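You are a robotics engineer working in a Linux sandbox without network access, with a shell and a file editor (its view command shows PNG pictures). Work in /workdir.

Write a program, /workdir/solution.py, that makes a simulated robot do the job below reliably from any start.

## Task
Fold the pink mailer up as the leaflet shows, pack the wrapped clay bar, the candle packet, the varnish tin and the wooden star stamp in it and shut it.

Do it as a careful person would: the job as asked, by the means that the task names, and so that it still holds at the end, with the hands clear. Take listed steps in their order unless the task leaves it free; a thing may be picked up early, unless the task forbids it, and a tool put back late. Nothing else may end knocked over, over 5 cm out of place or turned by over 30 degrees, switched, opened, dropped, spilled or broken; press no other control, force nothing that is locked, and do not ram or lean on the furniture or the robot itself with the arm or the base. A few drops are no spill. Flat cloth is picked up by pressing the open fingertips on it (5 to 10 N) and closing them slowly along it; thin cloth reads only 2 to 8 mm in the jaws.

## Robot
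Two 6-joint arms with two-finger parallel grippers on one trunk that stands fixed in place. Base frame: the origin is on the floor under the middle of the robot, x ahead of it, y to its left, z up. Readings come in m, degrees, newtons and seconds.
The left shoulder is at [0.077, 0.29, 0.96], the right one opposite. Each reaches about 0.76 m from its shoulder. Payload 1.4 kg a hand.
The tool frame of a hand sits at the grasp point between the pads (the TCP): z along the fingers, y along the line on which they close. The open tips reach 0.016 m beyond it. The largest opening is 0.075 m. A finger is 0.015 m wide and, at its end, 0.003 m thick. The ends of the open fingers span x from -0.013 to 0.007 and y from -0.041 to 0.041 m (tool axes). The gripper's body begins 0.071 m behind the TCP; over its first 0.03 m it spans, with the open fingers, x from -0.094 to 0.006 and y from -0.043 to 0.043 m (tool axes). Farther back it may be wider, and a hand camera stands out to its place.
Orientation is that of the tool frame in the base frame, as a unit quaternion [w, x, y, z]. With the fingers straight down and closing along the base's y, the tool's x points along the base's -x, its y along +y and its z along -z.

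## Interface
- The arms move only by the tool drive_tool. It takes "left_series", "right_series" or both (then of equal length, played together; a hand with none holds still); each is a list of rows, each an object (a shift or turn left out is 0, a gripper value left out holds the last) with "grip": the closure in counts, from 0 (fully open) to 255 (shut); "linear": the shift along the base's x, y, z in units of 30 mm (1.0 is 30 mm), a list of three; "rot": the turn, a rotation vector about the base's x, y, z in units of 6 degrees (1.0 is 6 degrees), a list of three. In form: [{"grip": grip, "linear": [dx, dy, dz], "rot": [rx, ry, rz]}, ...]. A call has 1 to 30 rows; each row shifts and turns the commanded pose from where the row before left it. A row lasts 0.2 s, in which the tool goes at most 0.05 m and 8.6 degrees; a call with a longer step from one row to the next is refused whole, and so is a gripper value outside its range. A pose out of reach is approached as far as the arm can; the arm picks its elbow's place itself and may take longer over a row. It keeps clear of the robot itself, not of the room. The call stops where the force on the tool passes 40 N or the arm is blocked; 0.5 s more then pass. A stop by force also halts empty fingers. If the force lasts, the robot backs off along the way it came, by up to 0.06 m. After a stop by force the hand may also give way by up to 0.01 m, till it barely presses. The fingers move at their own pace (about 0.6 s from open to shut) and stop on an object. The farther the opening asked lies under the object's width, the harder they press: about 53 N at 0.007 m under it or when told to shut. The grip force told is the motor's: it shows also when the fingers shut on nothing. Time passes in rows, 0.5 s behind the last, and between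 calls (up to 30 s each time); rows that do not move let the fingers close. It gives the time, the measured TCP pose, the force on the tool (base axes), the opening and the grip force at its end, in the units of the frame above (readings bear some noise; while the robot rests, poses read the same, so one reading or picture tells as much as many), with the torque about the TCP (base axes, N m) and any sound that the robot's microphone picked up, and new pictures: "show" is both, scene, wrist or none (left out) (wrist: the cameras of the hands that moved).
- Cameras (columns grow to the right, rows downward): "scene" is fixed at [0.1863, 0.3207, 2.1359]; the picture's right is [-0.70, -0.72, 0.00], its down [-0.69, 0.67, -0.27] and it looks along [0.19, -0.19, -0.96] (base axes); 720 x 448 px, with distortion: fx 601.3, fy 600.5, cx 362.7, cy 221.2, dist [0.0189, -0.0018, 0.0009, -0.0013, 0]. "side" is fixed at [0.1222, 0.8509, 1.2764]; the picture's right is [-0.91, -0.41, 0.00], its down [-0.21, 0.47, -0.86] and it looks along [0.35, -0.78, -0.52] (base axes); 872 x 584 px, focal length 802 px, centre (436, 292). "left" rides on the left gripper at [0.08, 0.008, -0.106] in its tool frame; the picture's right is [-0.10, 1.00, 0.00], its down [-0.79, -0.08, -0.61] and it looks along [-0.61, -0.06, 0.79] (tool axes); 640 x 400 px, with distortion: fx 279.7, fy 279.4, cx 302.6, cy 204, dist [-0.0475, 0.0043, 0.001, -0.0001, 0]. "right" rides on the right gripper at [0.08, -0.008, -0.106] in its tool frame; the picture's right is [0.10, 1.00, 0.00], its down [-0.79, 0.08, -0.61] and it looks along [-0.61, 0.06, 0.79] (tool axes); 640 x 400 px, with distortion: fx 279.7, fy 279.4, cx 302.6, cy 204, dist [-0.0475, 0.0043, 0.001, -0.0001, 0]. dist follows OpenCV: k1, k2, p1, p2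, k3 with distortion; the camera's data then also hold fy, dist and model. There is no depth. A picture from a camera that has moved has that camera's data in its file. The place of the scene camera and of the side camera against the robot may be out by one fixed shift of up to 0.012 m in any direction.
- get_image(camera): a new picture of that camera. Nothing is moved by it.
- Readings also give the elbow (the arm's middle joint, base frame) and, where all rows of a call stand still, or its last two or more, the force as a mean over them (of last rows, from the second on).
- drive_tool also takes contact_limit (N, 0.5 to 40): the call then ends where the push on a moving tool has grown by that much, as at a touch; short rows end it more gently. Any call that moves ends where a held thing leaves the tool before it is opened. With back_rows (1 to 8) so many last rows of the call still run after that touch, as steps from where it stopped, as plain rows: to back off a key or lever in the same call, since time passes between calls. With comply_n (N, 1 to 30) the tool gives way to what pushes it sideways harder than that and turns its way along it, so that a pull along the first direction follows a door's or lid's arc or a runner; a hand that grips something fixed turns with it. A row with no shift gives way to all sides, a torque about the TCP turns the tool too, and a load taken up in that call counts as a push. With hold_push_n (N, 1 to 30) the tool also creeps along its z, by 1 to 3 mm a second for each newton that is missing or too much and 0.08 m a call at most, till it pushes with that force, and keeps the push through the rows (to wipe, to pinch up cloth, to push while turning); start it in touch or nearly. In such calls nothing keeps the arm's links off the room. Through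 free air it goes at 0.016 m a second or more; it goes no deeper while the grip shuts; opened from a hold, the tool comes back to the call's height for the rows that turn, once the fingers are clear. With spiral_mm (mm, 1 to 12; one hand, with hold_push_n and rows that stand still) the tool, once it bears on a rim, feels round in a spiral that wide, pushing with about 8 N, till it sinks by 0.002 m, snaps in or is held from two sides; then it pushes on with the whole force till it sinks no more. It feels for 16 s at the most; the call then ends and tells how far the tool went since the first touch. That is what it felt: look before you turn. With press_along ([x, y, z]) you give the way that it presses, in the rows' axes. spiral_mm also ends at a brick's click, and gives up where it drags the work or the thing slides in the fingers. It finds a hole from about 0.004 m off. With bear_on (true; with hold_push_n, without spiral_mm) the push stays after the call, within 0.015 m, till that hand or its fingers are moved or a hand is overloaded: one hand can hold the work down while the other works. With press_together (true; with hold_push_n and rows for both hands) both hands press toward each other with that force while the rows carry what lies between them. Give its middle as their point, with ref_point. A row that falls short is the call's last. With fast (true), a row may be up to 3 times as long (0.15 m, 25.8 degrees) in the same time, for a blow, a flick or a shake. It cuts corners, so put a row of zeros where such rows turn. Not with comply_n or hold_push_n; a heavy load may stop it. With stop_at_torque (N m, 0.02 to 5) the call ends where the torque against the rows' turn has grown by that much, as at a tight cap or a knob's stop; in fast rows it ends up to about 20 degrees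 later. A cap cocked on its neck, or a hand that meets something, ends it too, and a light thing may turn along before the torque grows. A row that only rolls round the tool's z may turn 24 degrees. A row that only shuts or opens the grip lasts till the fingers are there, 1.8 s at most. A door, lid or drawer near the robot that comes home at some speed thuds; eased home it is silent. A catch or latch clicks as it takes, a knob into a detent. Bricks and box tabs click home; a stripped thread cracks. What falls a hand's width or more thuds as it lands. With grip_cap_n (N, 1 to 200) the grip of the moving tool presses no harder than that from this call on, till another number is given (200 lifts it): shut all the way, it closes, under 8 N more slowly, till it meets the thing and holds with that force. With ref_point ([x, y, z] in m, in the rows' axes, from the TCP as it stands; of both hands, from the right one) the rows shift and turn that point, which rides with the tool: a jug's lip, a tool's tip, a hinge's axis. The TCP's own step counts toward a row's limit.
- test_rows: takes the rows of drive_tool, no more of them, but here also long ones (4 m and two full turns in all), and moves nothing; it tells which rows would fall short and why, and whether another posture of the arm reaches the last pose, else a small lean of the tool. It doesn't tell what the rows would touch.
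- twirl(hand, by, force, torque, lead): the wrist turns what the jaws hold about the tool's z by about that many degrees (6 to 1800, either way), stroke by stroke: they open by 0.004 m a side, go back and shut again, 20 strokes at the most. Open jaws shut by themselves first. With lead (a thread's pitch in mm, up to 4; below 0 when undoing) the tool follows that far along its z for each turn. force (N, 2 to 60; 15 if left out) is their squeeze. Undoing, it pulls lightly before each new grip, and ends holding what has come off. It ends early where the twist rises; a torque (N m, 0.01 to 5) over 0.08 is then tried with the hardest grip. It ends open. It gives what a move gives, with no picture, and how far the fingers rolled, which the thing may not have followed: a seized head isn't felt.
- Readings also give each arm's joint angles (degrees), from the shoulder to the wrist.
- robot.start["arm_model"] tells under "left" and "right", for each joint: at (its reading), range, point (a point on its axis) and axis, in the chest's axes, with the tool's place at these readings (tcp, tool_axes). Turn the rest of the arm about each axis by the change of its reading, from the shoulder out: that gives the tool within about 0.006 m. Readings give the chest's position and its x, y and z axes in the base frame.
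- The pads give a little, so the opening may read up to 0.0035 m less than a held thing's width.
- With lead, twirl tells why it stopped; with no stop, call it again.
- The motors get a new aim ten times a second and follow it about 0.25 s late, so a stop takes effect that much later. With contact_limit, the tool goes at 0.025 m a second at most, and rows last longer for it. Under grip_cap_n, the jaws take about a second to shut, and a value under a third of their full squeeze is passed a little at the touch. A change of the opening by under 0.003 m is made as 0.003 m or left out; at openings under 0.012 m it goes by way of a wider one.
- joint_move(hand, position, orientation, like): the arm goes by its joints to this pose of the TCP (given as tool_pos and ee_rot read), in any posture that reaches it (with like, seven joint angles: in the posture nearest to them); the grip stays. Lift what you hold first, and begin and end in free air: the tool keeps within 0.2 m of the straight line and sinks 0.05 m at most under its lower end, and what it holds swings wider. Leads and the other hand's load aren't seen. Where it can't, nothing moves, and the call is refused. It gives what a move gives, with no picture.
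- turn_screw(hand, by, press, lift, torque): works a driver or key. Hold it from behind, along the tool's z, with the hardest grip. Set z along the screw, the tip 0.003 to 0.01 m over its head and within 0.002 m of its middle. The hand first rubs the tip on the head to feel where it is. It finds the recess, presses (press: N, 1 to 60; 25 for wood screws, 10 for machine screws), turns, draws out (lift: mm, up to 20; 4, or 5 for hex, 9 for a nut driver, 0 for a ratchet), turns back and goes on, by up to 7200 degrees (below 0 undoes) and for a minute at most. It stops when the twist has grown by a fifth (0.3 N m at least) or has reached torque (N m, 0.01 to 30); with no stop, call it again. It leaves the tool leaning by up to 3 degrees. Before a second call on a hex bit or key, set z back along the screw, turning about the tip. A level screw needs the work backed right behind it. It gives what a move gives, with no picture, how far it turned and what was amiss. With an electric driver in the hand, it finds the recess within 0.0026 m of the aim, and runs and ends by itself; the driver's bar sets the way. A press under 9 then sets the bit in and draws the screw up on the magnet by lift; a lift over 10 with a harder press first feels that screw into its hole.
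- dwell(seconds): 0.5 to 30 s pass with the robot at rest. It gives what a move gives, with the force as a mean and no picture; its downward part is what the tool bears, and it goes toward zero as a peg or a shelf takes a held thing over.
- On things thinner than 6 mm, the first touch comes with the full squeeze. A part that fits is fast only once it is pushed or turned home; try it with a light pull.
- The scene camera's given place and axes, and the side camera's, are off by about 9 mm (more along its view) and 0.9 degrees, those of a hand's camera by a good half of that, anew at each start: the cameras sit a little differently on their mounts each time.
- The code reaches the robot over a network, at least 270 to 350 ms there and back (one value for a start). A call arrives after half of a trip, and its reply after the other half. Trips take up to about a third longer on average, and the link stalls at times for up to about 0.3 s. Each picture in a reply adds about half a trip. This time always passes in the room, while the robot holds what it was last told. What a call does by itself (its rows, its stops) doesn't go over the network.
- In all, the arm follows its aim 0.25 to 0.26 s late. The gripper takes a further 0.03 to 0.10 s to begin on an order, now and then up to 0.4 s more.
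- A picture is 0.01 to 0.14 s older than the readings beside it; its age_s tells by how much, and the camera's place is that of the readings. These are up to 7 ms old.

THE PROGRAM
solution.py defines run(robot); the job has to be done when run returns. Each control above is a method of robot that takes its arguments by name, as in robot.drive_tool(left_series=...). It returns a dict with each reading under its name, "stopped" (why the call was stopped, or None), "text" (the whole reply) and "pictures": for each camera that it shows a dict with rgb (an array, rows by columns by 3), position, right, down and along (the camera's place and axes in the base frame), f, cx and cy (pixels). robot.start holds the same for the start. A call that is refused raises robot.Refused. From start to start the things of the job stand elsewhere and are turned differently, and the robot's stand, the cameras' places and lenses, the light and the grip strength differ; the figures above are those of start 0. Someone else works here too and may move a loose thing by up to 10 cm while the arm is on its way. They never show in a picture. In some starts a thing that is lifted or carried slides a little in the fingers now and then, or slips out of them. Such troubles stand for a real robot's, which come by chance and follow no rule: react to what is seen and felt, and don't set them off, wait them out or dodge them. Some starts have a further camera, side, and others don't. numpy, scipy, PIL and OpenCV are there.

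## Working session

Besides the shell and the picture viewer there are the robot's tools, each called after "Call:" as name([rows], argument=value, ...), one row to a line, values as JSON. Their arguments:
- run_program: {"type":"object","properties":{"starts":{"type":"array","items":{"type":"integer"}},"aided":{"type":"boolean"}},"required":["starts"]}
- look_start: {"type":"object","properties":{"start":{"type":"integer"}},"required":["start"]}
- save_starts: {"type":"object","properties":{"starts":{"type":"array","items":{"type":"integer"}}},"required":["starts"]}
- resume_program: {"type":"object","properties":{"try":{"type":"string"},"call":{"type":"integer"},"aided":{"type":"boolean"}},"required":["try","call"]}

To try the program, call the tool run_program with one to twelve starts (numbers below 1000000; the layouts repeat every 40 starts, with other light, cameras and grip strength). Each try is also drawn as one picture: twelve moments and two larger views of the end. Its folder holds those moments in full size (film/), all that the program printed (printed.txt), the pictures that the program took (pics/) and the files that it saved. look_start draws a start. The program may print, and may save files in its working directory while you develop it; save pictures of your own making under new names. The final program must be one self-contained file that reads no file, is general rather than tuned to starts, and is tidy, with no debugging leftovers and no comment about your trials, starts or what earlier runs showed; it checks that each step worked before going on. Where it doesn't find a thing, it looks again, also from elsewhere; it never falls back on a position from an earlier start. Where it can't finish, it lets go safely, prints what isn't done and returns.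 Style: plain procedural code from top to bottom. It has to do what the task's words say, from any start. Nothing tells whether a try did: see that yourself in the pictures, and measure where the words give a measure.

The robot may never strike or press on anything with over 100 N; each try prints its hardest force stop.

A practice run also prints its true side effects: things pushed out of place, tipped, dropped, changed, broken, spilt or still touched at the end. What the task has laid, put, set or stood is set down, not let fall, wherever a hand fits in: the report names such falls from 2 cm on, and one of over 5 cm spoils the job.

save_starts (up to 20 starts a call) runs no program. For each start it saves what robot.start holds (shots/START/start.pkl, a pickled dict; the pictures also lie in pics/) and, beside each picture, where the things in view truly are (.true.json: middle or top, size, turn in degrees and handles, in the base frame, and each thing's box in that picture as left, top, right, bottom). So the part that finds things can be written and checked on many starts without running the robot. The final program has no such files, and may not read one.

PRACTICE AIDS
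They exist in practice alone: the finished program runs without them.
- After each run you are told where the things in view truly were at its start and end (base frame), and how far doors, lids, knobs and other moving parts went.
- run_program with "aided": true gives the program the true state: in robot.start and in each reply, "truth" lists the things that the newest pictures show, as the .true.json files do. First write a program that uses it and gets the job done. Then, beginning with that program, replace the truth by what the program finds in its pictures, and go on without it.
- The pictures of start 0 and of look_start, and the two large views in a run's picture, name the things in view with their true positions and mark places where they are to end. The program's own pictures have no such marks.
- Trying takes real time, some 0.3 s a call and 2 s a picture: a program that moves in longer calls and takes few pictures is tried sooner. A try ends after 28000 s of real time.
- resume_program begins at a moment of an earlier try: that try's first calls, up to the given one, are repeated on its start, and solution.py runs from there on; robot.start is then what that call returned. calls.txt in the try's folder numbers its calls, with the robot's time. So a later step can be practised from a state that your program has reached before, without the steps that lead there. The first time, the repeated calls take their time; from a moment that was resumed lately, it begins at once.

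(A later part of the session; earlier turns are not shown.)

```bash
cd /workdir && cat src/d_fold.py
```

```text
# ---------------------------------------------------------------- handling the card

CORNER = np.array([6.0, 0.0, 0.0])      # the corner of the shut fingertips that leads when they are pitched


def work_with(hand):
    """The steps are written for the left hand; for the right one the mailer's frame is mirrored."""
    S["mirror"] = SIDE[hand]
    return hand, other(hand)


def at(x, y, z):
    return placed(S["box"], [S["mirror"] * x, y, z])


def along(x, y, z):
    return about_z(S["box"][2]) @ np.array([S["mirror"] * x, y, z], float)


def facing(heading, pitch=0.0, roll=0.0):
    return attitude(S["box"][2] + 90 + S["mirror"] * (heading - 90), pitch, S["mirror"] * roll)


def leaning(outward, lean, pitch, away=(1, 0, 0)):
    """Jaws across a crease, the heels pointing away along it, the hand leaning outward from it."""
    lengthwise = np.cross(outward, UP)
    return turn(-lean * lengthwise) @ attitude(bearing(np.sign(lengthwise @ away) * lengthwise), pitch)


def touch(point, axes, push=(0, 0, 0), part=CORNER, width=0.0, **manner):
    """A waypoint that brings a given part of the fingertips to a point."""
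    return to(np.asarray(point, float) - axes @ part, axes, width, push, **manner)


def fold(name):
    return S["folds"].get(name, 0.0)


def crease_torque(angle, length):
    """N mm that it takes to bend a fresh crease of this length so far."""
    return length / 186 * min(8 * angle, 70 + 2.2 * angle)


def ray(outward, angle):
    """The direction of a flap that has been raised by an angle, and the way that its end then moves."""
    c, s = np.cos(np.radians(angle)), np.sin(np.radians(angle))
    return c * outward + s * UP, c * UP - s * outward


def pinch(hand, what, way=None):
    drive(hand, way or to(width=0), rest=4)
    rep('pinch ' + what, hand)
    insist(0.9 < opening(hand) < 9, "the jaws have missed the " + what)


def let_go(hand):
    tip = tip_meant(hand)[0]
    drive(hand, [to(tip, push=-3 * UP), to(tip + 8 * UP), to(tip + 80 * UP)], step=20)


# ---------------------------------------------------------------- bringing the blank to where both hands can work

def short_of_leaflet(box):
    """This pose of the mailer, or one so much nearer that it keeps clear of the leaflet."""
    points = (mailer_points(box, S["folds"]) - placed(S["leaflet"], [0, 0, 0])) @ about_z(S["leaflet"][2])
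    room = (0.45 * points[:, 2] - points[:, 0])[np.abs(points[:, 1]) < 225].min(initial=500)
    return box + [min(0, room - 16), 0, 0]


def change_to(goal, start=None):
    start = S["box"] if start is None else start
    return np.r_[goal[:2] - start[:2], wrap(goal[2] - start[2])]


def poses_between(start, change, count):
    return [start] + [short_of_leaflet(start + k * change) for k in np.linspace(0, 1, count)[1:]]


def choose_stations():
    """The long walls are raised with the lid toward the nearer hand, all the rest with the lid away from the robot."""
    S["first"] = "left" if abs(wrap(S["box"][2])) < 90 else "right"
    S["sideways"] = short_of_leaflet(np.array([max(440, S["edge"] + 105), -60.0 * SIDE[S["first"]], 90.0 - 90 * SIDE[S["first"]]]))
    x, y, angle = S["leaflet"]
    S["station"] = np.array([min(max(425, S["edge"] + 85), x + y * np.tan(np.radians(angle)) - 200), 0.0, -90.0])
    swept = poses_between(S["box"], change_to(S["sideways"]), 9) + poses_between(S["sideways"], change_to(S["station"], S["sideways"]), 9)
    needed = np.any([footprint(box, 25) for box in swept], 0).astype(np.uint8)
    cv2.rectangle(needed, *cells(placed(S["station"], [(-305, -170, 0), (305, 150, 0)])).tolist(), 1, -1)
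    S["out of the way"] = cv2.distanceTransform(1 - needed, cv2.DIST_L2, 5) * GRID


PRESS_SPOTS = np.array([(side * x, y, CARD) for side in (1, -1) for x, y in (
    (195, 30), (195, -30), (170, 0), (125, 35), (125, -35), (118, 85), (118, -85), (110, 180), (60, 200), (50, 250),
    (0, 250), (60, 140), (60, -90), (30, -90), (70, 0))])


def at_ease(hand, path):
    """The most upright attitude in which the arm reaches all along a path near the table."""
    way = max(path - S[hand]["point"][0], key=lambda v: np.linalg.norm(v[:2]))
    return attitude(bearing(way), max(8.0, (np.linalg.norm(way[:2]) - 410) / 4.5))


def pressing_pair(poses):
    """Two spots far apart on the blank that the hands can press on all along its way, as their paths; or None."""
    paths = np.array([placed(box, PRESS_SPOTS) for box in poses]).swapaxes(0, 1)
    usable = {}
    for hand in HANDS:
        around = (cKDTree(S["fixtures"]), np.zeros((1, 4)))
        usable[hand] = [path for path in paths if path[:, 0].min() > S["edge"] + 25 and at_ease(hand, path)[2, 2] < -0.72
                        and all(is_free(hand, touch(point + 2 * UP, at_ease(hand, path)), around) for point in path[::3])]
    pair = max(product(*usable.values()), key=lambda ab: (ab[0] - ab[1])[:, 1].min(), default=None)
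    return pair if pair and (pair[0] - pair[1])[:, 1].min() > 110 else None


def slide_blank(goal):
    """Press on the blank with both hands and carry it toward a pose, by one stroke."""
    change = change_to(goal)
    change /= np.ceil(max(abs(change[2]) / 65, 0.01))
    for share in ([1, 1, 1], [0.5, 0.5, 0.5], [0.5, 0.5, 0], [0.25, 0.25, 0.25]):
        poses = poses_between(S["box"], change * share, 7)
        pair = pressing_pair(poses)
        if pair:
            break
    insist(pair, "the hands cannot both reach the blank")
    ways = {}
    for hand, path in zip(HANDS, pair):
        axes = at_ease(hand, path)
        drag = [2.6 * unit(b - a + 1e-6) - 7 * UP for a, b in zip(path, path[1:])]
        ways[hand] = ([touch(path[0] + 60 * UP, axes, free=True), touch(path[0] + 8 * UP, axes), touch(path[0], axes, -UP, step=2.5),
                       touch(path[0], axes, -7 * UP), touch(path[0], axes, drag[0])]
                      + [touch(p, axes, f) for p, f in zip(path[1:], drag)]
                      + [touch(path[-1], axes, -4 * UP), touch(path[-1] + 6 * UP, axes), touch(path[-1] + 70 * UP, axes)])
    if clearances(S["left"], joints_for(S["left"], ways["left"][0]["tip"], ways["left"][0]["axes"])[0], 0, surroundings("left"))[1] < 20:
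        stand_aside("right")
    move(**ways, step=14)
    S["box"] = S["box"] + 0.85 * (poses[-1] - S["box"])


# ---------------------------------------------------------------- the front and back walls

def hold_down(hand, spot, axes):
    drive(hand, [touch(spot + 80 * UP, axes, free=True), touch(spot + 8 * UP, axes), touch(spot, axes, -UP, step=2.5),
                 touch(spot, axes, -18 * UP)], step=20)


def scoop(hand, edge, outward, width=50.0):
    """Get a finger under the cut edge of a long flat flap; gives the means to place that finger, or None.

    One corner of the pad lifts the edge by friction. The finger then rocks about that corner till its
    other corner hangs below the card, leans back and slips in."""
    lengthwise = np.cross(outward, UP)
    side = np.sign(lengthwise[0])

    def finger(point, pitch, lean, push=(0, 0, 0), skew=0.0, **manner):
        axes = turn(-lean * lengthwise) @ attitude(bearing(side * lengthwise) - side * skew, pitch)
        return touch(point, axes, push, np.array([-7.0, side * width / 2, 0.0]), width, **manner)
    start, press = edge + 8 * outward, -4 * outward
    drive(hand, [finger(start + 40 * UP, -2, 10, skew=16, free=True), finger(start + 8 * UP, -2, 10, skew=16),
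                 finger(start, -2, 10, -UP, 16, step=2), finger(edge - outward, -2, 10, press - UP, 16, step=1.5),
                 finger(edge - outward, -2, 10, press - 7 * UP, 16)])
    edge = edge + (np.clip(astray(hand) @ outward, -5, 5) - 1) * outward
    rep('seat', hand)
    top = edge + 24 * UP - 1.5 * outward
    drive(hand, [finger(edge + UP, -2, 10, press, 16, step=0.7), finger(top, -2, 7, press, 16, step=5),
                 finger(top, 32, 7, press, 16), finger(top + UP, 32, 22, press)], swing=4)
    rep('top', hand, pic='scene')
    if astray(hand) @ outward < -10:
        drive(hand, finger(top + 25 * outward + 20 * UP, 32, 22))
        return None
    drive(hand, [finger(top + 2 * UP, 32, 45, press / 2), finger(top - 12 * outward + 12 * UP, 32, 50, press / 4, step=5)], swing=5)
    return finger


def astride(hinge, outward, angle, reach, pitch, width, **manner):
    """A waypoint for the jaws on either side of a flap that stands at an angle."""
    return to(hinge + reach * ray(outward, angle)[0], leaning(outward, 90 - angle, pitch), width, **manner)


def by_lid(wall, lid, torque=0.0, press=0.0, width=0.0, depth=66.0, **manner):
    """A waypoint for the jaws on tuck and lid, which then bend the back wall like a rod.

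    wall and lid are their angles to the table, torque is what the wall's crease takes."""
    out = along(0, 1, 0)
    (radial, onward), rod = ray(out, wall), (162 - depth) * ray(out, lid)[0]
    own = np.sign(lid - wall) * crease_torque(abs(lid - wall), 164)
    force = (torque - own) / 59 * onward - press * radial
    return to(at(0, 56.5, 1.5) + 59 * radial + rod, leaning(out, 90 - lid, 28), width,
              np.r_[force, np.cross(force, rod) + own * np.cross(out, UP)], **manner)


def by_front(hand, angle, torque=0.0, press=0.0, width=0.0, lift=0.0, x=0.0, **manner):
    """A waypoint for the jaws on the front wall."""
    out, hinge = along(0, -1, 0), placed(S["box"], [-SIDE[hand] * x, -56.5, 1.5 + lift])
    return to(hinge + 14 * ray(out, angle)[0], leaning(out, 90 - angle, 36, hinge - S[hand]["point"][0]), width,
              np.r_[-press * UP, torque * np.cross(out, UP)], **manner)


def take_lid(hand):
    """Get the jaws round the end of the lid, off the table or where it already stands up."""
    out, wall, lid = along(0, 1, 0), fold("back"), fold("back") + fold("lid")
    if 59 * ray(out, wall)[0][2] + 162 * ray(out, lid)[0][2] > 28:
        end = by_lid(wall, lid, depth=0)["tip"]
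        drive(hand, [astride(end, out, max(lid, 36), 50, 28, 70, free=True), astride(end, out, max(lid, 36), -25, 28, 70)], step=15)
        wall, lid = max(wall, 28), max(lid, 42)
    else:
        finger = next(filter(None, (scoop(hand, at(x, 277.4, -0.5), out) for x in (-30, -10, -42))), None)
        insist(finger, "the finger does not get under the lid")
        drive(hand, [finger(at(-30, 56.5, 1.5) + 200 * ray(out, a)[0], 32, 52, 0.7 * ray(out, a)[1]) for a in (15, 25)], step=15)
        wall, lid = 28, 42
    drive(hand, [by_lid(wall, lid, 60, width=50, depth=30), by_lid(wall, lid, 60, width=50)], step=15)
    pinch(hand, "lid", by_lid(wall + 2, lid, 120))


def raise_front(hand, helper):
    """With its back wall set, the blank tilts on the lid; the helper takes the front wall and bends it well past square."""
    back, out = at(0, 56.5, 1.5), along(0, 1, 0)
    drive(helper, astride(back, -out, 24, 215, 36, 60, free=True))
    drive(hand, by_lid(22, 22, -30, 1), swing=5, rest=1)
    rep('tilt', hand, pic='scene')
    drive(helper, astride(back, -out, 24, 127, 36, 60), step=20)
    pinch(helper, "front wall")
    move(**{hand: [by_lid(30, 25), by_lid(38, 28, 0, 1), by_lid(40, 28, 0, 1)],
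            helper: [by_front(helper, 45, 120, lift=28), by_front(helper, 60, 190, lift=5), by_front(helper, 70, 220, 4, step=3)]}, step=15)


def raise_long_walls():
    """The creases spring back, so each wall is bent far beyond square."""
    hand, helper = work_with(S["first"])
    if fold("front") < 25:
        hold_down(helper, at(20, -25, CARD), facing(0, 15, 25))
        take_lid(hand)
        drive(hand, [by_lid(a, a - 5, crease_torque(a, 186), 3) for a in (50, 75, 100)], swing=5, rest=1)
        rep('back', hand, helper, pic='scene')
        drive(hand, [by_lid(75, 75, 150, 3), by_lid(55, 55, 0, 1)], swing=5)
        let_go(helper)
        S["folds"].update(back=55.0, lid=0.0)
        raise_front(hand, helper)
    else:
        hold_by_front(helper, fold("front"), 0)
        take_lid(hand)
        drive(hand, by_lid(40, 28, 0, 1), swing=5)
    drive(helper, [by_front(helper, a, crease_torque(a, 186) + 35 * max(0, a - 132), np.interp(a, [110, 143], [7, 11]))
                   for a in (110, 135, 143)], swing=5, rest=2)
    rep('front', hand, helper, pic='scene')
    drive(helper, [by_front(helper, 110, 150, 7), by_front(helper, 80, 0, 8)], swing=5)
    drive(hand, [by_lid(*stage) for stage in ((65, 55, 120, 3), (90, 68, 240, 6), (112, 76, 300, 8), (130, 80, 330, 9), (146, 82, 720, 10))],
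          step=10, swing=5, rest=2)
    rep('back', hand, helper, pic='scene')
    drive(hand, [by_lid(138, 84, 330, 5), by_lid(125, 84, 200, 4), by_lid(105, 86, 100, 3), by_lid(88, 88, 0, 1)], step=10, swing=5)
    move(**{hand: to(width=40), helper: to(width=40)}, rest=2)
    move(**{hand: by_lid(86, 76, width=40, depth=-25), helper: by_front(helper, 80, width=40, lift=80)})
    S["holder"] = None
    S["folds"].update(front=79.0, back=78.0, lid=-33.0, tuck=0.0)
    stand_aside(hand)
    inspect(helper, "back", "lid", "front")
    insist(min(fold("front"), fold("back")) > 62, "the front and back walls do not stand")


# ---------------------------------------------------------------- holding and shifting the box

def take_hold(hand):
    """Note how the box lies in a hand that has gripped it."""
    tip, axes = tip_now(hand)
    S["hold"] = (hand, axes.T @ (placed(S["box"], [0, 0, 0]) - tip), axes.T @ about_z(S["box"][2])[:, 0])


def follow_hold():
    hand, middle, right = S["hold"]
    tip, axes = tip_now(hand)
    S["box"] = np.r_[(tip + axes @ middle)[:2], bearing(axes @ right)]


def square_to(hand, outward, offset):
    """A wall lies flat between the jaws: correct the box's turn and its place across that wall."""
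    tip, axes = tip_now(hand)
    normal = axes[:, 1] * np.sign(axes[:, 1] @ outward)
    level = unit(normal * [1, 1, 0])
    shift = normal @ (tip - at(0, 0, 1.5)) / (normal @ level) - offset
    S["box"] = S["box"] + np.r_[shift * level[:2], wrap(bearing(level) - bearing(outward))]


def release():
    hand, S["holder"] = S["holder"], None
    if hand:
        tip = tip_meant(hand)[0]
        drive(hand, to(tip), rest=1)
        drive(hand, to(width=36), rest=2)
        drive(hand, to(tip + 100 * UP))


def hold_by_front(hand, angle=80.0, x=50.0):
    if S["holder"] != hand:
        release()
        if not is_free(hand, by_front(hand, angle, width=56, lift=10, x=x), surroundings(hand), -50):
            stand_aside(other(hand))
        drive(hand, [by_front(hand, angle - 4, width=56, lift=110, x=x, free=True), by_front(hand, angle - 2, width=56, lift=10, x=x)])
        pinch(hand, "front wall", by_front(hand, angle, lift=10, x=x))
        square_to(hand, along(0, -1, 0), 56.5)
        S["holder"] = hand
    drive(hand, by_front(hand, angle, 0, 12, lift=10, x=x), rest=1)
    take_hold(hand)
    S["folds"]["front"] = angle


def shift_box(goal, holder):
    """Slide the box to a pose by the hand that holds it."""
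    change, push = change_to(goal), S[holder]["push"]
    if np.abs(change / [8, 8, 3]).max() > 1:
        drive(holder, to(), rest=1)
        take_hold(holder)
        tip, axes = tip_meant(holder)
        held = (tip - at(0, 0, 0)) @ about_z(S["box"][2])
        drive(holder, [to(placed(box, held), about_z(box[2] - S["box"][2]) @ axes) for box in poses_between(S["box"], change, 7)[1:]],
              step=15, swing=5, rest=2)
        follow_hold()
        drive(holder, to(push=push), rest=1)


# ---------------------------------------------------------------- the ears and side walls

def fold_ear(hand, end):
    """Push the left ear of the front (-1) or back (1) wall round, till it springs back to square."""
    out = along(-1, 0, 0)
    upward, inward = ray(along(0, end, 0), 80)
    hinge = at(-90, 56.5 * end, 1.5) + 25 * upward

    def tip(angle, force=0.0, off=6.0, reach=38.0):
        c, s = np.cos(np.radians(angle)), np.sin(np.radians(angle))
        radial, onward = c * out + s * inward, c * inward - s * out
        axes = leaning(out, np.interp(angle, [0, 150], [38, 28]), np.interp(angle, [0, 150], [20, 18 + 18 * end]))
        return to(hinge + reach * radial - off * onward, axes, 0, force * onward)
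    start = tip(0, off=36, reach=42)
    drive(hand, [to(start["tip"] + 50 * out + 90 * UP, start["axes"], 0, free=True), to(start["tip"] + 30 * out + 15 * UP), start])
    drive(hand, [tip(a, crease_torque(a, 55) / 38) for a in (0, 20, 40, 60, 80, 100, 120, 135, 148, 158)], step=8, rest=1)
    rep('ear', hand, pic='scene')
    drive(hand, [tip(130, 1.3), tip(112, 0.7), tip(90), tip(80, off=18)], step=12)
    drive(hand, to(tip_meant(hand)[0] + 90 * UP + 30 * out))


def nudge_back_wall(hand):
    """Push the back wall upright again, near its left corner."""
    axes = leaning(along(-1, 0, 0), 66, 22)
    drive(hand, [to(at(-190, 96, 100), axes, 0, free=True), to(at(-130, 96, 45)), to(at(-76, 96, 28)),
                 to(at(-76, 65, 30), push=along(0, -4, 0), step=6)], rest=1)
    rep('nudge', hand, pic='scene')
    drive(hand, [to(at(-76, 90, 30), step=5), to(at(-130, 96, 45)), to(at(-190, 96, 100))])


def beside(way, height, push=(0, 0), **manner):
    """A waypoint for the shut fingers, so far outside the foot of the left wall and so high."""
    out = along(-1, 0, 0)
    return to(at(-93.3 - way, 0, height), leaning(out, 60, 20), 0, push[1] * UP - push[0] * out, **manner)


def raise_side(hand, holder):
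    """The holder tilts the box, so that a finger gets under the left flap and can push it upright."""
    crease, pivot = np.cross(along(-1, 0, 0), UP), at(93.3, 0, 0)
    (grip, level), push, tilt = tip_meant(holder), S[holder]["push"], turn(9 * crease)
    drive(hand, beside(170, 70, free=True))
    move(**{hand: beside(160, 16), holder: to(pivot + tilt @ (grip - pivot), tilt @ level, push=-2 * UP)}, step=15, swing=3, rest=1)
    drive(hand, beside(105, 18), step=12)
    move(**{hand: [beside(92, 50), beside(84, 58, (0.5, 1))], holder: [to(grip, level, push=-2 * UP), to(grip, push=push)]}, step=8)
    drive(hand, [beside(62, 76, (1, 1)), beside(35, 88, (1.5, 0.5)), beside(0, 92, (2, 0))], step=12, rest=1)
    rep('raised', hand, holder, pic='scene')
    drive(hand, [beside(45, 80), beside(90, 55), beside(135, 60), beside(150, 165)], step=20)
    follow_hold()


def fold_ears(side):
    """Turn in both ears of a side, and give its flap a first bend so that it clears them later."""
    hand, holder = work_with(side)
    ears, wall = [side + " front ear", side + " back ear"], side + " wall"
    hold_by_front(holder)
    if np.abs(change_to(S["station"]) / [15, 15, 6]).max() > 1:
        stand_aside(hand)
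        shift_box(S["station"], holder)
    inspect(hand)
    for end, ear in zip((-1, 1), ears):
        if fold(ear) < 60:
            fold_ear(hand, end)
            S["folds"][ear] = 90.0
    if side == S["first"]:
        nudge_back_wall(hand)
    if fold(wall) < 25:
        raise_side(hand, holder)
        S["folds"][wall] = 42.0
    inspect(hand, wall, *ears)
    insist(min(map(fold, ears)) > 60 and fold(wall) > 25, "the " + side + " ears and flap have not stayed")


def clamp_ears(hand):
    """Take both ears of a side in one light pinch and ease it down, which draws the back wall upright."""
    axes = leaning(along(-1, 0, 0), 0, 46)
    drive(hand, [to(at(-90, 15, 155), axes, 36, free=True), to(at(-90, 15, 26), step=20)], rest=1)
    drive(hand, to(width=0), rest=12, grip_cap_n=6)
    rep('light', hand, pic='scene')
    start, goal, push = tip_now(hand)[0], tip_meant(hand)[0] + along(0, -5, -10), 3.0
    for _ in range(8):
        drive(hand, to(goal, push=-push * UP, step=3), rest=1)
        short = 8 + 0.42 * push - (start - tip_now(hand)[0])[2]
        if short < 1:
            break
        push += min(0.4 * short, 2)
    drive(hand, to(push=-push * UP), rest=3, grip_cap_n=200)
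    drive(hand, to(push=-14 * UP), rest=1)
    rep(f'firm {push}', hand, pic='scene')
    insist(0.9 < opening(hand) < 7, "the jaws have missed the ears")


def roll_side(hand):
    """Roll the inner half of the left wall over the ears, squeeze it home and draw its tabs down into their slots."""
    out, hinge = along(-1, 0, 0), at(-93.3, 0, 0)

    def jaws(outer, inner, push=(0, 0), **manner):
        """Both fingertips are given by their way inward from the wall's foot and their height."""
        span, middle = np.subtract(inner, outer), np.add(inner, outer) / 2
        return to(hinge - middle[0] * out + middle[1] * UP, leaning(out, bearing(span), 20), np.linalg.norm(span),
                  push[1] * UP - push[0] * out, **manner)
    drive(hand, [beside(150, 165, free=True), beside(150, 25), beside(85, 25)], step=20)
    S["heard"] = []
    for way in ([jaws((-90, 22), (-70, 65), (0.5, 1))],
                [jaws((-60, 20), (-32, 80), (1, 0.5)), jaws((-28, 28), (4, 94), (1.5, 0))],
                [jaws((-12, 30), (26, 94), (2, -1)), jaws((-2, 32), (42, 87), (2, -2))],
                [jaws((-2, 40), (47, 76), (1.5, -3)), jaws((-2, 44), (47, 63), (1, -3))],
                [jaws((-2, 44), (47, 52), (0, -3)), jaws((-2, 38), (45, 38), (0, -3))],
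                [jaws((-2, 24), (39, 24), (0, -2)), jaws((-2, 19), (30, 19), (0, -1)), jaws((-2, 18), (22, 18), (0, -1))]):
        drive(hand, way, step=5, swing=4, rest=2)
    rep('roll', hand, pic='scene')
    drive(hand, jaws((3, 18), (3.01, 18)), rest=4)
    rep('shut', hand, pic='scene')
    squeezed = opening(hand)
    drive(hand, to(width=0), rest=8, grip_cap_n=8)
    for z, force in ((15, 6), (12, 10)):
        drive(hand, jaws((3, z), (3.01, z), (0, -force)), step=2, rest=2)
    rep('slide', hand, pic='scene')
    drive(hand, jaws((3, 14), (3.01, 14)))
    drive(hand, jaws((-10, 14), (17, 14)), rest=1, grip_cap_n=200)
    drive(hand, jaws((-10, 95), (17, 95)))
    insist(5 < squeezed < 12, "the inner wall does not come home")
    drive(hand, [to(at(-89, 0, 90), facing(0, 0, 20), 0), to(at(-89, 0, 70)), to(at(-89, 0, 63), step=2), to(at(-89, 0, 61), push=-20 * UP)], rest=2)
    rep('seat', hand, pic='scene')
    let_go(hand)


def lock_side(side):
    """Roll a side wall home while the other hand keeps the front and back walls square from the far side."""
    hand, holder = side, other(side)
    parts = [side + " wall", side + " top", side + " inner"]
    if fold(holder + " inner") > 60:
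        work_with(holder)
        drive(holder, [to(at(-90, 0, 95), leaning(along(-1, 0, 0), 0, 20), 36, free=True), to(at(-90, 0, 35))])
        drive(holder, to(width=0), rest=3)
        insist(5 < opening(holder) < 12, "the jaws have missed the side wall")
        square_to(holder, along(-1, 0, 0), 90)
        drive(holder, to(push=-12 * UP), rest=1)
    else:
        hold_by_front(hand, 89)
        inspect(holder)
        work_with(holder)
        clamp_ears(holder)
        release()
        S["folds"].update(front=88.0, back=87.0)
    inspect(hand)
    work_with(hand)
    roll_side(hand)
    S["folds"].update(dict.fromkeys(parts, 90.0))
    tip = tip_meant(holder)[0]
    drive(holder, to(tip), rest=1)
    drive(holder, to(width=30), rest=2)
    drive(holder, to(tip + 145 * UP))
    stand_aside(holder)
    inspect(hand, *parts)
    insist(S["heard"] and min(map(fold, parts)) > 60, "the " + side + " wall's tabs have not clicked home")
```

```bash
cd /workdir && cat src/c_things.py src/e_lid.py src/f_run.py
```

```text
# ---------------------------------------------------------------- carrying the things

CARRY = 34.0        # just high enough to pass over the others
# Where each thing lies in the mailer, clear of the lid's wings, and the hand's pitch that fits between the walls there.
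PACKED = {"clay bar": (-27, 24, 23), "candle packet": (-27, -25, 17), "varnish tin": (39, 24, 23), "star stamp": (39, -25, 17)}


def in_mailer(points):
    return (np.asarray(points)[..., :2] - S["box"][:2]) @ about_z(S["box"][2])[:2, :2]


def floor_under(item):
    return CARD * (np.abs(in_mailer(item)) < [90, 56]).all()


def is_packed(name):
    return (np.abs(in_mailer(placed(S["items"][name], flat(item_outline(name))))) < [68, 57]).all()


def look_for(name, views=None):
    """Find a thing in the pictures at hand, or else with the hands' cameras, wherever it has got to."""
    near = S["items"].get(name, S["box"])
    targets = [placed(near, [0, 0, 0])] + [np.array([x, y, TABLE]) for x in (S["edge"] + 120, 600) for y in (330, -330)]
    searches = [overviews("left" if target[1] > 0 else "right", target) for target in targets]
    for view in chained(views or fixed_views(), *searches):
        item = find_item(view, name, near, 560)
        if item is not None:
            S["items"][name] = item
            return
    raise Setback("the " + name + " is not in sight")


def span_of(name, item, heading):
    return ITEMS[name][0] if abs(np.sin(np.radians(heading - item[2]))) > 0.7 else ITEMS[name][1]


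def around_item(name, item, heading, pitch, lift=0.0, back=0.0):
    """A waypoint with the open jaws on either side of a thing, or so far above and back from there."""
    axes, slant = attitude(heading, pitch), np.sin(np.radians(pitch))
    tip = placed([*item[:2], heading], [5 * slant, 0, floor_under(item) + 6 + 4 * abs(slant) + lift])
    return to(tip - back * axes[:, 2], axes, min(span_of(name, item, heading) + (14 if floor_under(item) else 28), OPEN), free=back > 0)


def grips(name, item, for_packing):
    """The ways to take a thing, best first, each as hand, heading and pitch."""
    oblong, options = ITEMS[name][0] > ITEMS[name][1], []
    turns = range(0, 360, 15) if name == "varnish tin" else (90, 270) if for_packing and oblong else range(0, 360, 90)
    skews, pitches = ([0], [PACKED[name][2]]) if for_packing else ([0, -20, 20], [20, 5, 35, -12, 47, -28])
    for hand, quarter, skew, pitch in product(HANDS, turns, skews, pitches):
        heading, way = item[2] + quarter + skew, item[:2] - S[hand]["point"][0][:2]
        off = abs(wrap(heading - bearing(way)))
        if off < 112 and np.linalg.norm(way) < 760:
            options.append((off / 60 + abs(pitch - 20) / 25 + abs(skew) / 10 + (span_of(name, item, heading) > 50)
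                            + abs(item[1] - 300 * SIDE[hand]) / 100, hand, heading, pitch))
    around = {hand: surroundings(hand, name) for hand in HANDS}
    for _, hand, heading, pitch in sorted(options):
        if all(is_free(hand, around_item(name, item, heading, pitch, *off), around[hand], -4 if floor_under(item) else 3)
               for off in ((0, 0), (CARRY, 0), (35, 45))):
            yield hand, heading, pitch


def pick_up(name, plan):
    """Look closely at a thing and grip it as the plan says; gives the hand and what the plan gave."""
    for _ in range(4):
        hand, heading, pitch, goal = plan(name)
        expected = S["items"][name]
        item = find_item(glance(hand, around_item(name, expected, heading, pitch, 35, 45)), name, expected, 130, floor_under(expected))
        item = note('item', name, hand, item)
        if item is None:
            stand_aside(hand)
            look_for(name)
            continue
        S["items"][name] = item
        alike = {"varnish tin": 1e-6, "star stamp": 90}.get(name, 180)
        twist = (item[2] - expected[2] + alike / 2) % alike - alike / 2
        if np.linalg.norm(item[:2] - expected[:2]) < 20 and abs(twist) < 15:
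            break
    else:
        raise Setback("the " + name + " is not where it was seen")
    way, span = around_item(name, item, heading + twist, pitch), span_of(name, item, heading + twist)
    drive(hand, to(way["tip"] + 22 * UP, way["axes"], way["width"]), step=12, rest=1)
    drive(hand, to(way["tip"] - 0.7 * astray(hand) * [1, 1, 0]), step=6, rest=2)
    rep('down', hand)
    insist(astray(hand)[2] < 7, "a finger has landed on the " + name)
    drive(hand, to(width=span + 8), rest=1)
    drive(hand, to(width=0), rest=7, grip_cap_n=15)
    rep('grip', hand)
    insist(-6 < opening(hand) - span < 14, "the jaws have missed the " + name)
    from_item = (tip_now(hand)[0] - placed(item, [0, 0, floor_under(item)])) @ about_z(heading + twist)
    S["load"] = (name, from_item * [1, 0, 1], pitch, wrap(item[2] - heading - twist), opening(hand))
    return hand, goal


def bearing_load(goal, lift, **manner):
    """A waypoint with the gripped thing so far above a place, given with the hand's heading."""
    _, from_item, pitch, _, _ = S["load"]
    return to(placed(goal, from_item + lift * UP), attitude(goal[2], pitch), **manner)


def carry(hand, way):
    name, _, _, _, width = S["load"]
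    drive(hand, [to(tip_meant(hand)[0] + CARRY * UP, step=12)] + way, step=22, rest=1)
    rep('carried', hand)
    insist(opening(hand) > width - 12, "the " + name + " has slipped out of the jaws")


def set_down(hand, goal):
    name, _, _, twist, width = S["load"]
    aim = goal - np.r_[0.7 * astray(hand)[:2], 0]
    drive(hand, [bearing_load(aim, floor_under(goal) + 6, step=6), bearing_load(aim, floor_under(goal) - 1, push=-2 * UP, step=3)], rest=2)
    rep('set', hand)
    drive(hand, to(width=min(width + 11, OPEN)), rest=3, grip_cap_n=200)
    drive(hand, to(tip_meant(hand)[0] + 85 * UP), step=12)
    S["items"][name] = goal + [0, 0, twist]


def plan_parking(name):
    """A grip on a thing, and a bare place out of the way to which it can be carried and taken again from."""
    item = S["items"][name]
    spots = places((S["bare"] > 62) & (S["out of the way"] > 48))
    spots = spots[(spots % 20 == [10, 0]).all(1)]
    for neighbour in set(S["items"]) - {name}:
        spots = spots[np.linalg.norm(spots - S["items"][neighbour][:2], axis=1) > 100]
    for hand, heading, pitch in grips(name, item, False):
        shoulder, around = S[hand]["point"][0][:2], surroundings(hand, name)
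        best = np.array([np.clip(340 + 3 * pitch, S["edge"] + 60, 480), 380 * SIDE[hand]])
        for spot in sorted(spots, key=lambda p: np.linalg.norm(p - best) + 0.3 * np.linalg.norm(p - item[:2]))[:120:3]:
            for swing in wrap(bearing(spot - shoulder) - heading) + np.array([45, -45, 0]):
                change = np.r_[spot - item[:2], swing]
                stages = [around_item(name, item + k * change, heading + k * swing, pitch, lift)
                          for k, lift in ((1, 0), (1, 85), (0.75, CARRY), (0.5, CARRY), (0.25, CARRY))]
                if all(is_free(hand, way, around, 3) for way in stages) and next(grips(name, item + change, True), [None])[0] == hand:
                    return hand, heading, pitch, np.r_[spot, heading + swing]
    raise Setback("there is no way to move the " + name)


def park(name):
    hand, goal = pick_up(name, plan_parking)
    carry(hand, [bearing_load(goal, CARRY), bearing_load(goal, 16, step=8)])
    set_down(hand, goal)
    item = find_item(look(hand), name, goal, 60)
    insist(item is not None, "the " + name + " is not where it was put")
    S["items"][name] = note('item', name, hand, item)


def plan_packing(name):
    grip = next(grips(name, S["items"][name], True), None)
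    insist(grip, "the " + name + " cannot be gripped as it lies")
    return *grip, np.r_[placed(S["box"], [*PACKED[name][:2], 0])[:2], S["box"][2] + 90]


def put_in(name):
    """Carry a thing low to the side of the box, over its wall and to its place; see that the box is still there."""
    hand, goal = pick_up(name, plan_packing)
    gate = [np.r_[placed(S["box"], [-SIDE[hand] * x, -10, 0])[:2], goal[2]] for x in (215, 145)]
    way = [] if floor_under(S["items"][name]) else [bearing_load(gate[0], CARRY + 4), bearing_load(gate[1], 80), bearing_load(goal, 80)]
    carry(hand, way + [bearing_load(goal, 30, step=10)])
    set_down(hand, goal)


# ---------------------------------------------------------------- the lid

UPRIGHT = 8.0       # the lid's lean while its wings are folded


def on_lid(lid, x, way, ahead=0.0):
    """A point so far along the lid from its hinge, and so far ahead of its inner face."""
    radial, onward = ray(along(0, 1, 0), 90 + lid)
    return at(x, 57.5, 60.5) + way * radial + ahead * onward


def by_tuck(lid, tuck, torque=0.0, own=0.0, press=0.0, width=0.0, x=-40.0, **manner):
    """A waypoint for the jaws on the tuck flap; torque and own are what the lid's crease and its own take."""
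    back = along(0, 1, 0)
    radial, onward = ray(back, 90 + lid)
    rod, force = 20 * ray(back, 90 + lid + tuck)[0], (torque - own) / 109.5 * onward - press * radial
    return to(on_lid(lid, x, 109.5) + rod, leaning(back, -lid - tuck, 55, along(1, 0, 0)), width,
              np.r_[force, np.cross(force, rod) + own * np.cross(back, UP)], **manner)


def bend_tuck(hand):
    """Pinch the tuck flap on the lid that leans back, bend it well past square and raise the lid with it."""
    lid, tuck = fold("back") + fold("lid") - 90, fold("tuck")
    if tuck < 35:
        drive(hand, [to(on_lid(lid, -190, 150), by_tuck(lid, 52)["axes"], OPEN, free=True),
                     to(on_lid(lid, -110, 135)), to(on_lid(lid, -40, 130))], step=15)
    else:
        drive(hand, [by_tuck(lid, tuck, width=40, x=-190, free=True), by_tuck(lid, tuck, width=40)], step=15)
    pinch(hand, "tuck flap", by_tuck(lid - 2, max(tuck, 54), -100, 150))
    if tuck < 60:
        drive(hand, [by_tuck(-40, 90, -110, 210, 6), by_tuck(-42, 123, -140, 290, 6)], step=12, swing=5, rest=1)
        rep('tuck', hand, other(hand), pic='scene')
        drive(hand, by_tuck(-18, 82, 50, 50, 5), step=12, swing=5)
    drive(hand, by_tuck(UPRIGHT, 68, 170, 0, 5), step=12, swing=5, rest=1)
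    rep('lid', hand, other(hand), pic='scene')
    S["folds"].update(lid=90 + UPRIGHT - fold("back"), tuck=68.0)


def leave_tuck(hand):
    drive(hand, by_tuck(UPRIGHT, 68), rest=1)
    drive(hand, to(width=30), rest=2)
    drive(hand, [by_tuck(UPRIGHT, 68, width=30, x=-110), to(on_lid(UPRIGHT, -190, 130), by_tuck(UPRIGHT, 20)["axes"])])


def by_wing(beyond, ahead, width=70.0, push=(0, 0), **manner):
    """A waypoint for the leading finger's pad, so far beyond the wing's crease and so far ahead of the lid."""
    out, back = along(-1, 0, 0), along(0, 1, 0)
    return to(on_lid(UPRIGHT, -82 - beyond, 53, ahead - width / 2), leaning(back, -UPRIGHT, 64, -out), width,
              push[0] * out + push[1] * ray(back, 90 + UPRIGHT)[1], **manner)


def fold_wing(hand):
    """Push the left wing round with one finger and squeeze it against the lid, which the hand then holds."""
    drive(hand, [by_wing(100, -20, 20, free=True), by_wing(33, -20, 20)])
    for way in ([by_wing(33, 0, 30, (0, 1)), by_wing(32, 20, 50, (-1, 1.5))], [by_wing(22, 32, push=(-2, 1))], [by_wing(2, 35, push=(-3, 0))],
                [by_wing(-11, 32, 60, (-3, -1))], [by_wing(-19, 26, 34, (-2, 0))]):
        drive(hand, way, step=6, rest=1)
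    drive(hand, by_wing(-19, 3, 0), rest=3)
    rep('crimp', hand, other(hand), pic='scene')
    insist(3 < opening(hand) < 10, "the " + hand + " wing has slipped off the finger")
    drive(hand, to(push=np.r_[-6 * UP, 150 * np.cross(along(0, 1, 0), UP)]))
    S["folds"][hand + " wing"] = 100.0


def leave_wing(hand):
    drive(hand, to())
    drive(hand, [by_wing(-19, 20, 36), by_wing(-6, 36, 56), by_wing(25, 36, 56), by_wing(100, 30, 56)], step=12)


def fold_lid_flaps():
    """The tuck flap comes first, as the folded wings would stop it; one hand always holds the lid for the other."""
    hand, helper = work_with("right")
    hold_by_front(helper, 89)
    shift_box(S["station"], helper)
    inspect(hand)
    bend_tuck(hand)
    follow_hold()
    release()
    work_with(helper)
    fold_wing(helper)
    take_hold(helper)
    work_with(hand)
    leave_tuck(hand)
    fold_wing(hand)
    leave_wing(hand)
    work_with(helper)
    follow_hold()
    shift_box(S["station"] + [-5, 0, 17], helper)
    leave_wing(helper)
    S["folds"]["lid"] = -4.0
    stand_aside(helper)
    inspect(hand, "lid", "tuck", "left wing", "right wing")
    insist(fold("tuck") > 50 and min(fold("left wing"), fold("right wing")) > 75, "the lid's flaps have not stayed folded")


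def prop(hand):
    """Stand one fingertip on the table behind the box, with the other against its back wall."""
    axes = leaning(along(0, 1, 0), 21, 45, along(1, 0, 0))
    part, foot = CORNER + [0, np.sign(axes[:, 1] @ along(0, 1, 0)) * 35, 0], at(0, 124, 0)
    drive(hand, [touch(foot + along(-130, 10, 70), axes, part=part, width=66, free=True),
                 touch(foot + along(0, 20, 10), axes, part=part, width=66), touch(foot + 6 * UP, axes, part=part, width=66, step=5),
                 touch(foot, axes, -UP, part, 66, step=2.5), touch(foot, axes, -15 * UP, part, 66)], rest=1)
    rep('prop', hand, pic='scene')


def over_corner(lid, tuck, lean, spare=0.0, load=(0, 0)):
    """A waypoint with one fingertip on the tuck flap and the other on the lid, or so far off it."""
    back = along(0, 1, 0)
    onward, (flap, inward) = ray(back, 90 + lid)[1], ray(back, 90 + lid + tuck)
    corner = on_lid(lid, 0, 109.5)
    axes = leaning(back, lean, 36, along(1, 0, 0))
    across = axes[:, 1] * np.sign(axes[:, 1] @ back)
    front = corner + 31 * flap - 2 * inward
    width = min(OPEN, (front - corner + 2 * onward) @ onward / -(across @ onward) + spare)
    return touch(front + across * width / 2, axes, load[0] * onward + load[1] * inward, width=width)


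def guide_tuck_in(hand):
    """Bring the lid down with the tuck flap held back, till its end is inside the front wall."""
    start, more = over_corner(2, 70, -8, 12), np.zeros(3)
    drive(hand, to(start["tip"] + 40 * UP, start["axes"], start["width"], free=True))
    for stage in ((2, 70, -8, 12), (20, 80, -4, 12, (0, 1.5)), (34, 90, -2, 8, (0, 3)), (42, 102, -8, 2, (0.5, 4)), (48, 112, -14, 0, (1.5, 5)),
                  (55, 114, -18, 0, (2.5, 5.5)), (62, 114, -20, 0, (3, 5.5)), (68, 112, -20, 0, (3, 5.5)), (74, 108, -20, 0, (3, 5))):
        way = over_corner(*stage)
        way["push"][:3] += more
        drive(hand, way, step=6, swing=4, rest=2)
        more += 0.5 * force_short(hand) * (stage[0] > 30)
        rep(f'close {stage[:2]}', hand, pic='scene')
    axes = leaning(along(0, 1, 0), 0, 36, along(1, 0, 0))
    rear = CORNER + [0, OPEN / 2 * np.sign(axes[:, 1] @ along(0, 1, 0)), 0]
    drive(hand, [touch(on_lid(lid, 0, 56, -2), axes, -force * UP, rear, OPEN) for lid, force in ((73, 4), (82, 7), (90, 11))], step=4, swing=4, rest=2)
    rep('pressed', hand, pic='scene')
    let_go(hand)


def press_lid(hand):
    axes = leaning(along(0, 1, 0), 0, 25, along(1, 0, 0))
    drive(hand, [touch(on_lid(90, 0, 96, -60), axes), touch(on_lid(90, 0, 96, -22), axes),
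                 touch(on_lid(90, 0, 96, -2), axes, -4 * UP, step=3), touch(on_lid(90, 0, 96, 0), axes, -14 * UP)], rest=2)
    rep('home', hand, pic='scene')
    let_go(hand)


def shut_lid():
    if fold("lid") < 60:
        work_with("left")
        prop("left")
        work_with("right")
        guide_tuck_in("right")
        press_lid("right")
        let_go("left")
    else:
        work_with("right")
        drive("right", touch(on_lid(90, 0, 96, -80), leaning(along(0, 1, 0), 0, 25, along(1, 0, 0)), free=True))
        press_lid("right")
    S["folds"].update({"lid": 90.0, "tuck": 92.0})
    stand_aside("left")
    inspect("right", "lid")
    insist(fold("back") + fold("lid") > 172, "the lid has not stayed shut")


# ---------------------------------------------------------------- the job

def get_ready():
    for hand in HANDS:
        anchor(hand)
    stand_aside(*HANDS)
    find_blank()
    views = survey()
    insist(any(find_leaflet(view, S["box"]) for view in views), "the leaflet is not in sight")
    S["edge"] = 250
    for name in ITEMS:
        look_for(name, views)
    find_table(views, S["box"])
    choose_stations()


def in_the_way(name):
    return S["out of the way"][tuple(cells(S["items"][name])[::-1])] < 36 or not any(grips(name, S["items"][name], True))


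def clear_away(name):
    look_for(name)
    if in_the_way(name):
        park(name)


def lay_blank():
    stand_aside(*HANDS)
    inspect(other(S["first"]))
    for _ in range(7):
        if np.abs(change_to(S["sideways"]) / [12, 25, 6]).max() < 1:
            stand_aside(*HANDS)
            survey()
            return
        slide_blank(S["sideways"])
        inspect(other(S["first"]))
    raise Setback("the blank does not slide into place")


def pack(name):
    look_for(name)
    if not is_packed(name):
        if not any(grips(name, S["items"][name], True)):
            park(name)
        hand = next(grips(name, S["items"][name], True))[0]
        stand_aside(other(hand))
        inspect(hand)
        put_in(name)
        stand_aside(hand)
        look_for(name)
        note('packed', name)
        insist(is_packed(name), "the " + name + " does not lie clear of the walls")


def persist(step, *arguments):
    """Do a step; after a setback let go, look at the mailer again and try anew."""
    for tries_left in (3, 2, 1, 0):
        try:
            if tries_left < 3 and S["cameras"]:
                stand_aside(*HANDS)
                inspect("left", *S["folds"])
            return step(*arguments)
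        except Setback as trouble:
            print("Setback:", trouble)
            note('setback', trouble)
            back_off()
            if not tries_left:
                raise


def steps():
    yield "find the mailer and the things", get_ready
    for name in ITEMS:
        yield "move the " + name + " out of the way", clear_away, name
    yield "lay the blank in reach", lay_blank
    yield "raise the front and back walls", raise_long_walls
    sides = other(S.get("first", "left")), S.get("first", "left")
    for side in sides:
        yield "fold the " + side + " ears in", fold_ears, side
    for side in sides:
        yield "roll and lock the " + side + " wall", lock_side, side
    for name in ITEMS:
        yield "pack the " + name, pack, name
    yield "fold the lid's flaps", fold_lid_flaps
    yield "shut the lid", shut_lid


def run(robot):
    set_up_arms(robot)
    to_do = steps()
    for what, *step in to_do:
        try:
            persist(*step)
        except Setback:
            print("Not done:", "; ".join([what] + [later[0] for later in to_do]))
            return
    stand_aside(*HANDS)
    print("The mailer is folded, packed and shut.")
```

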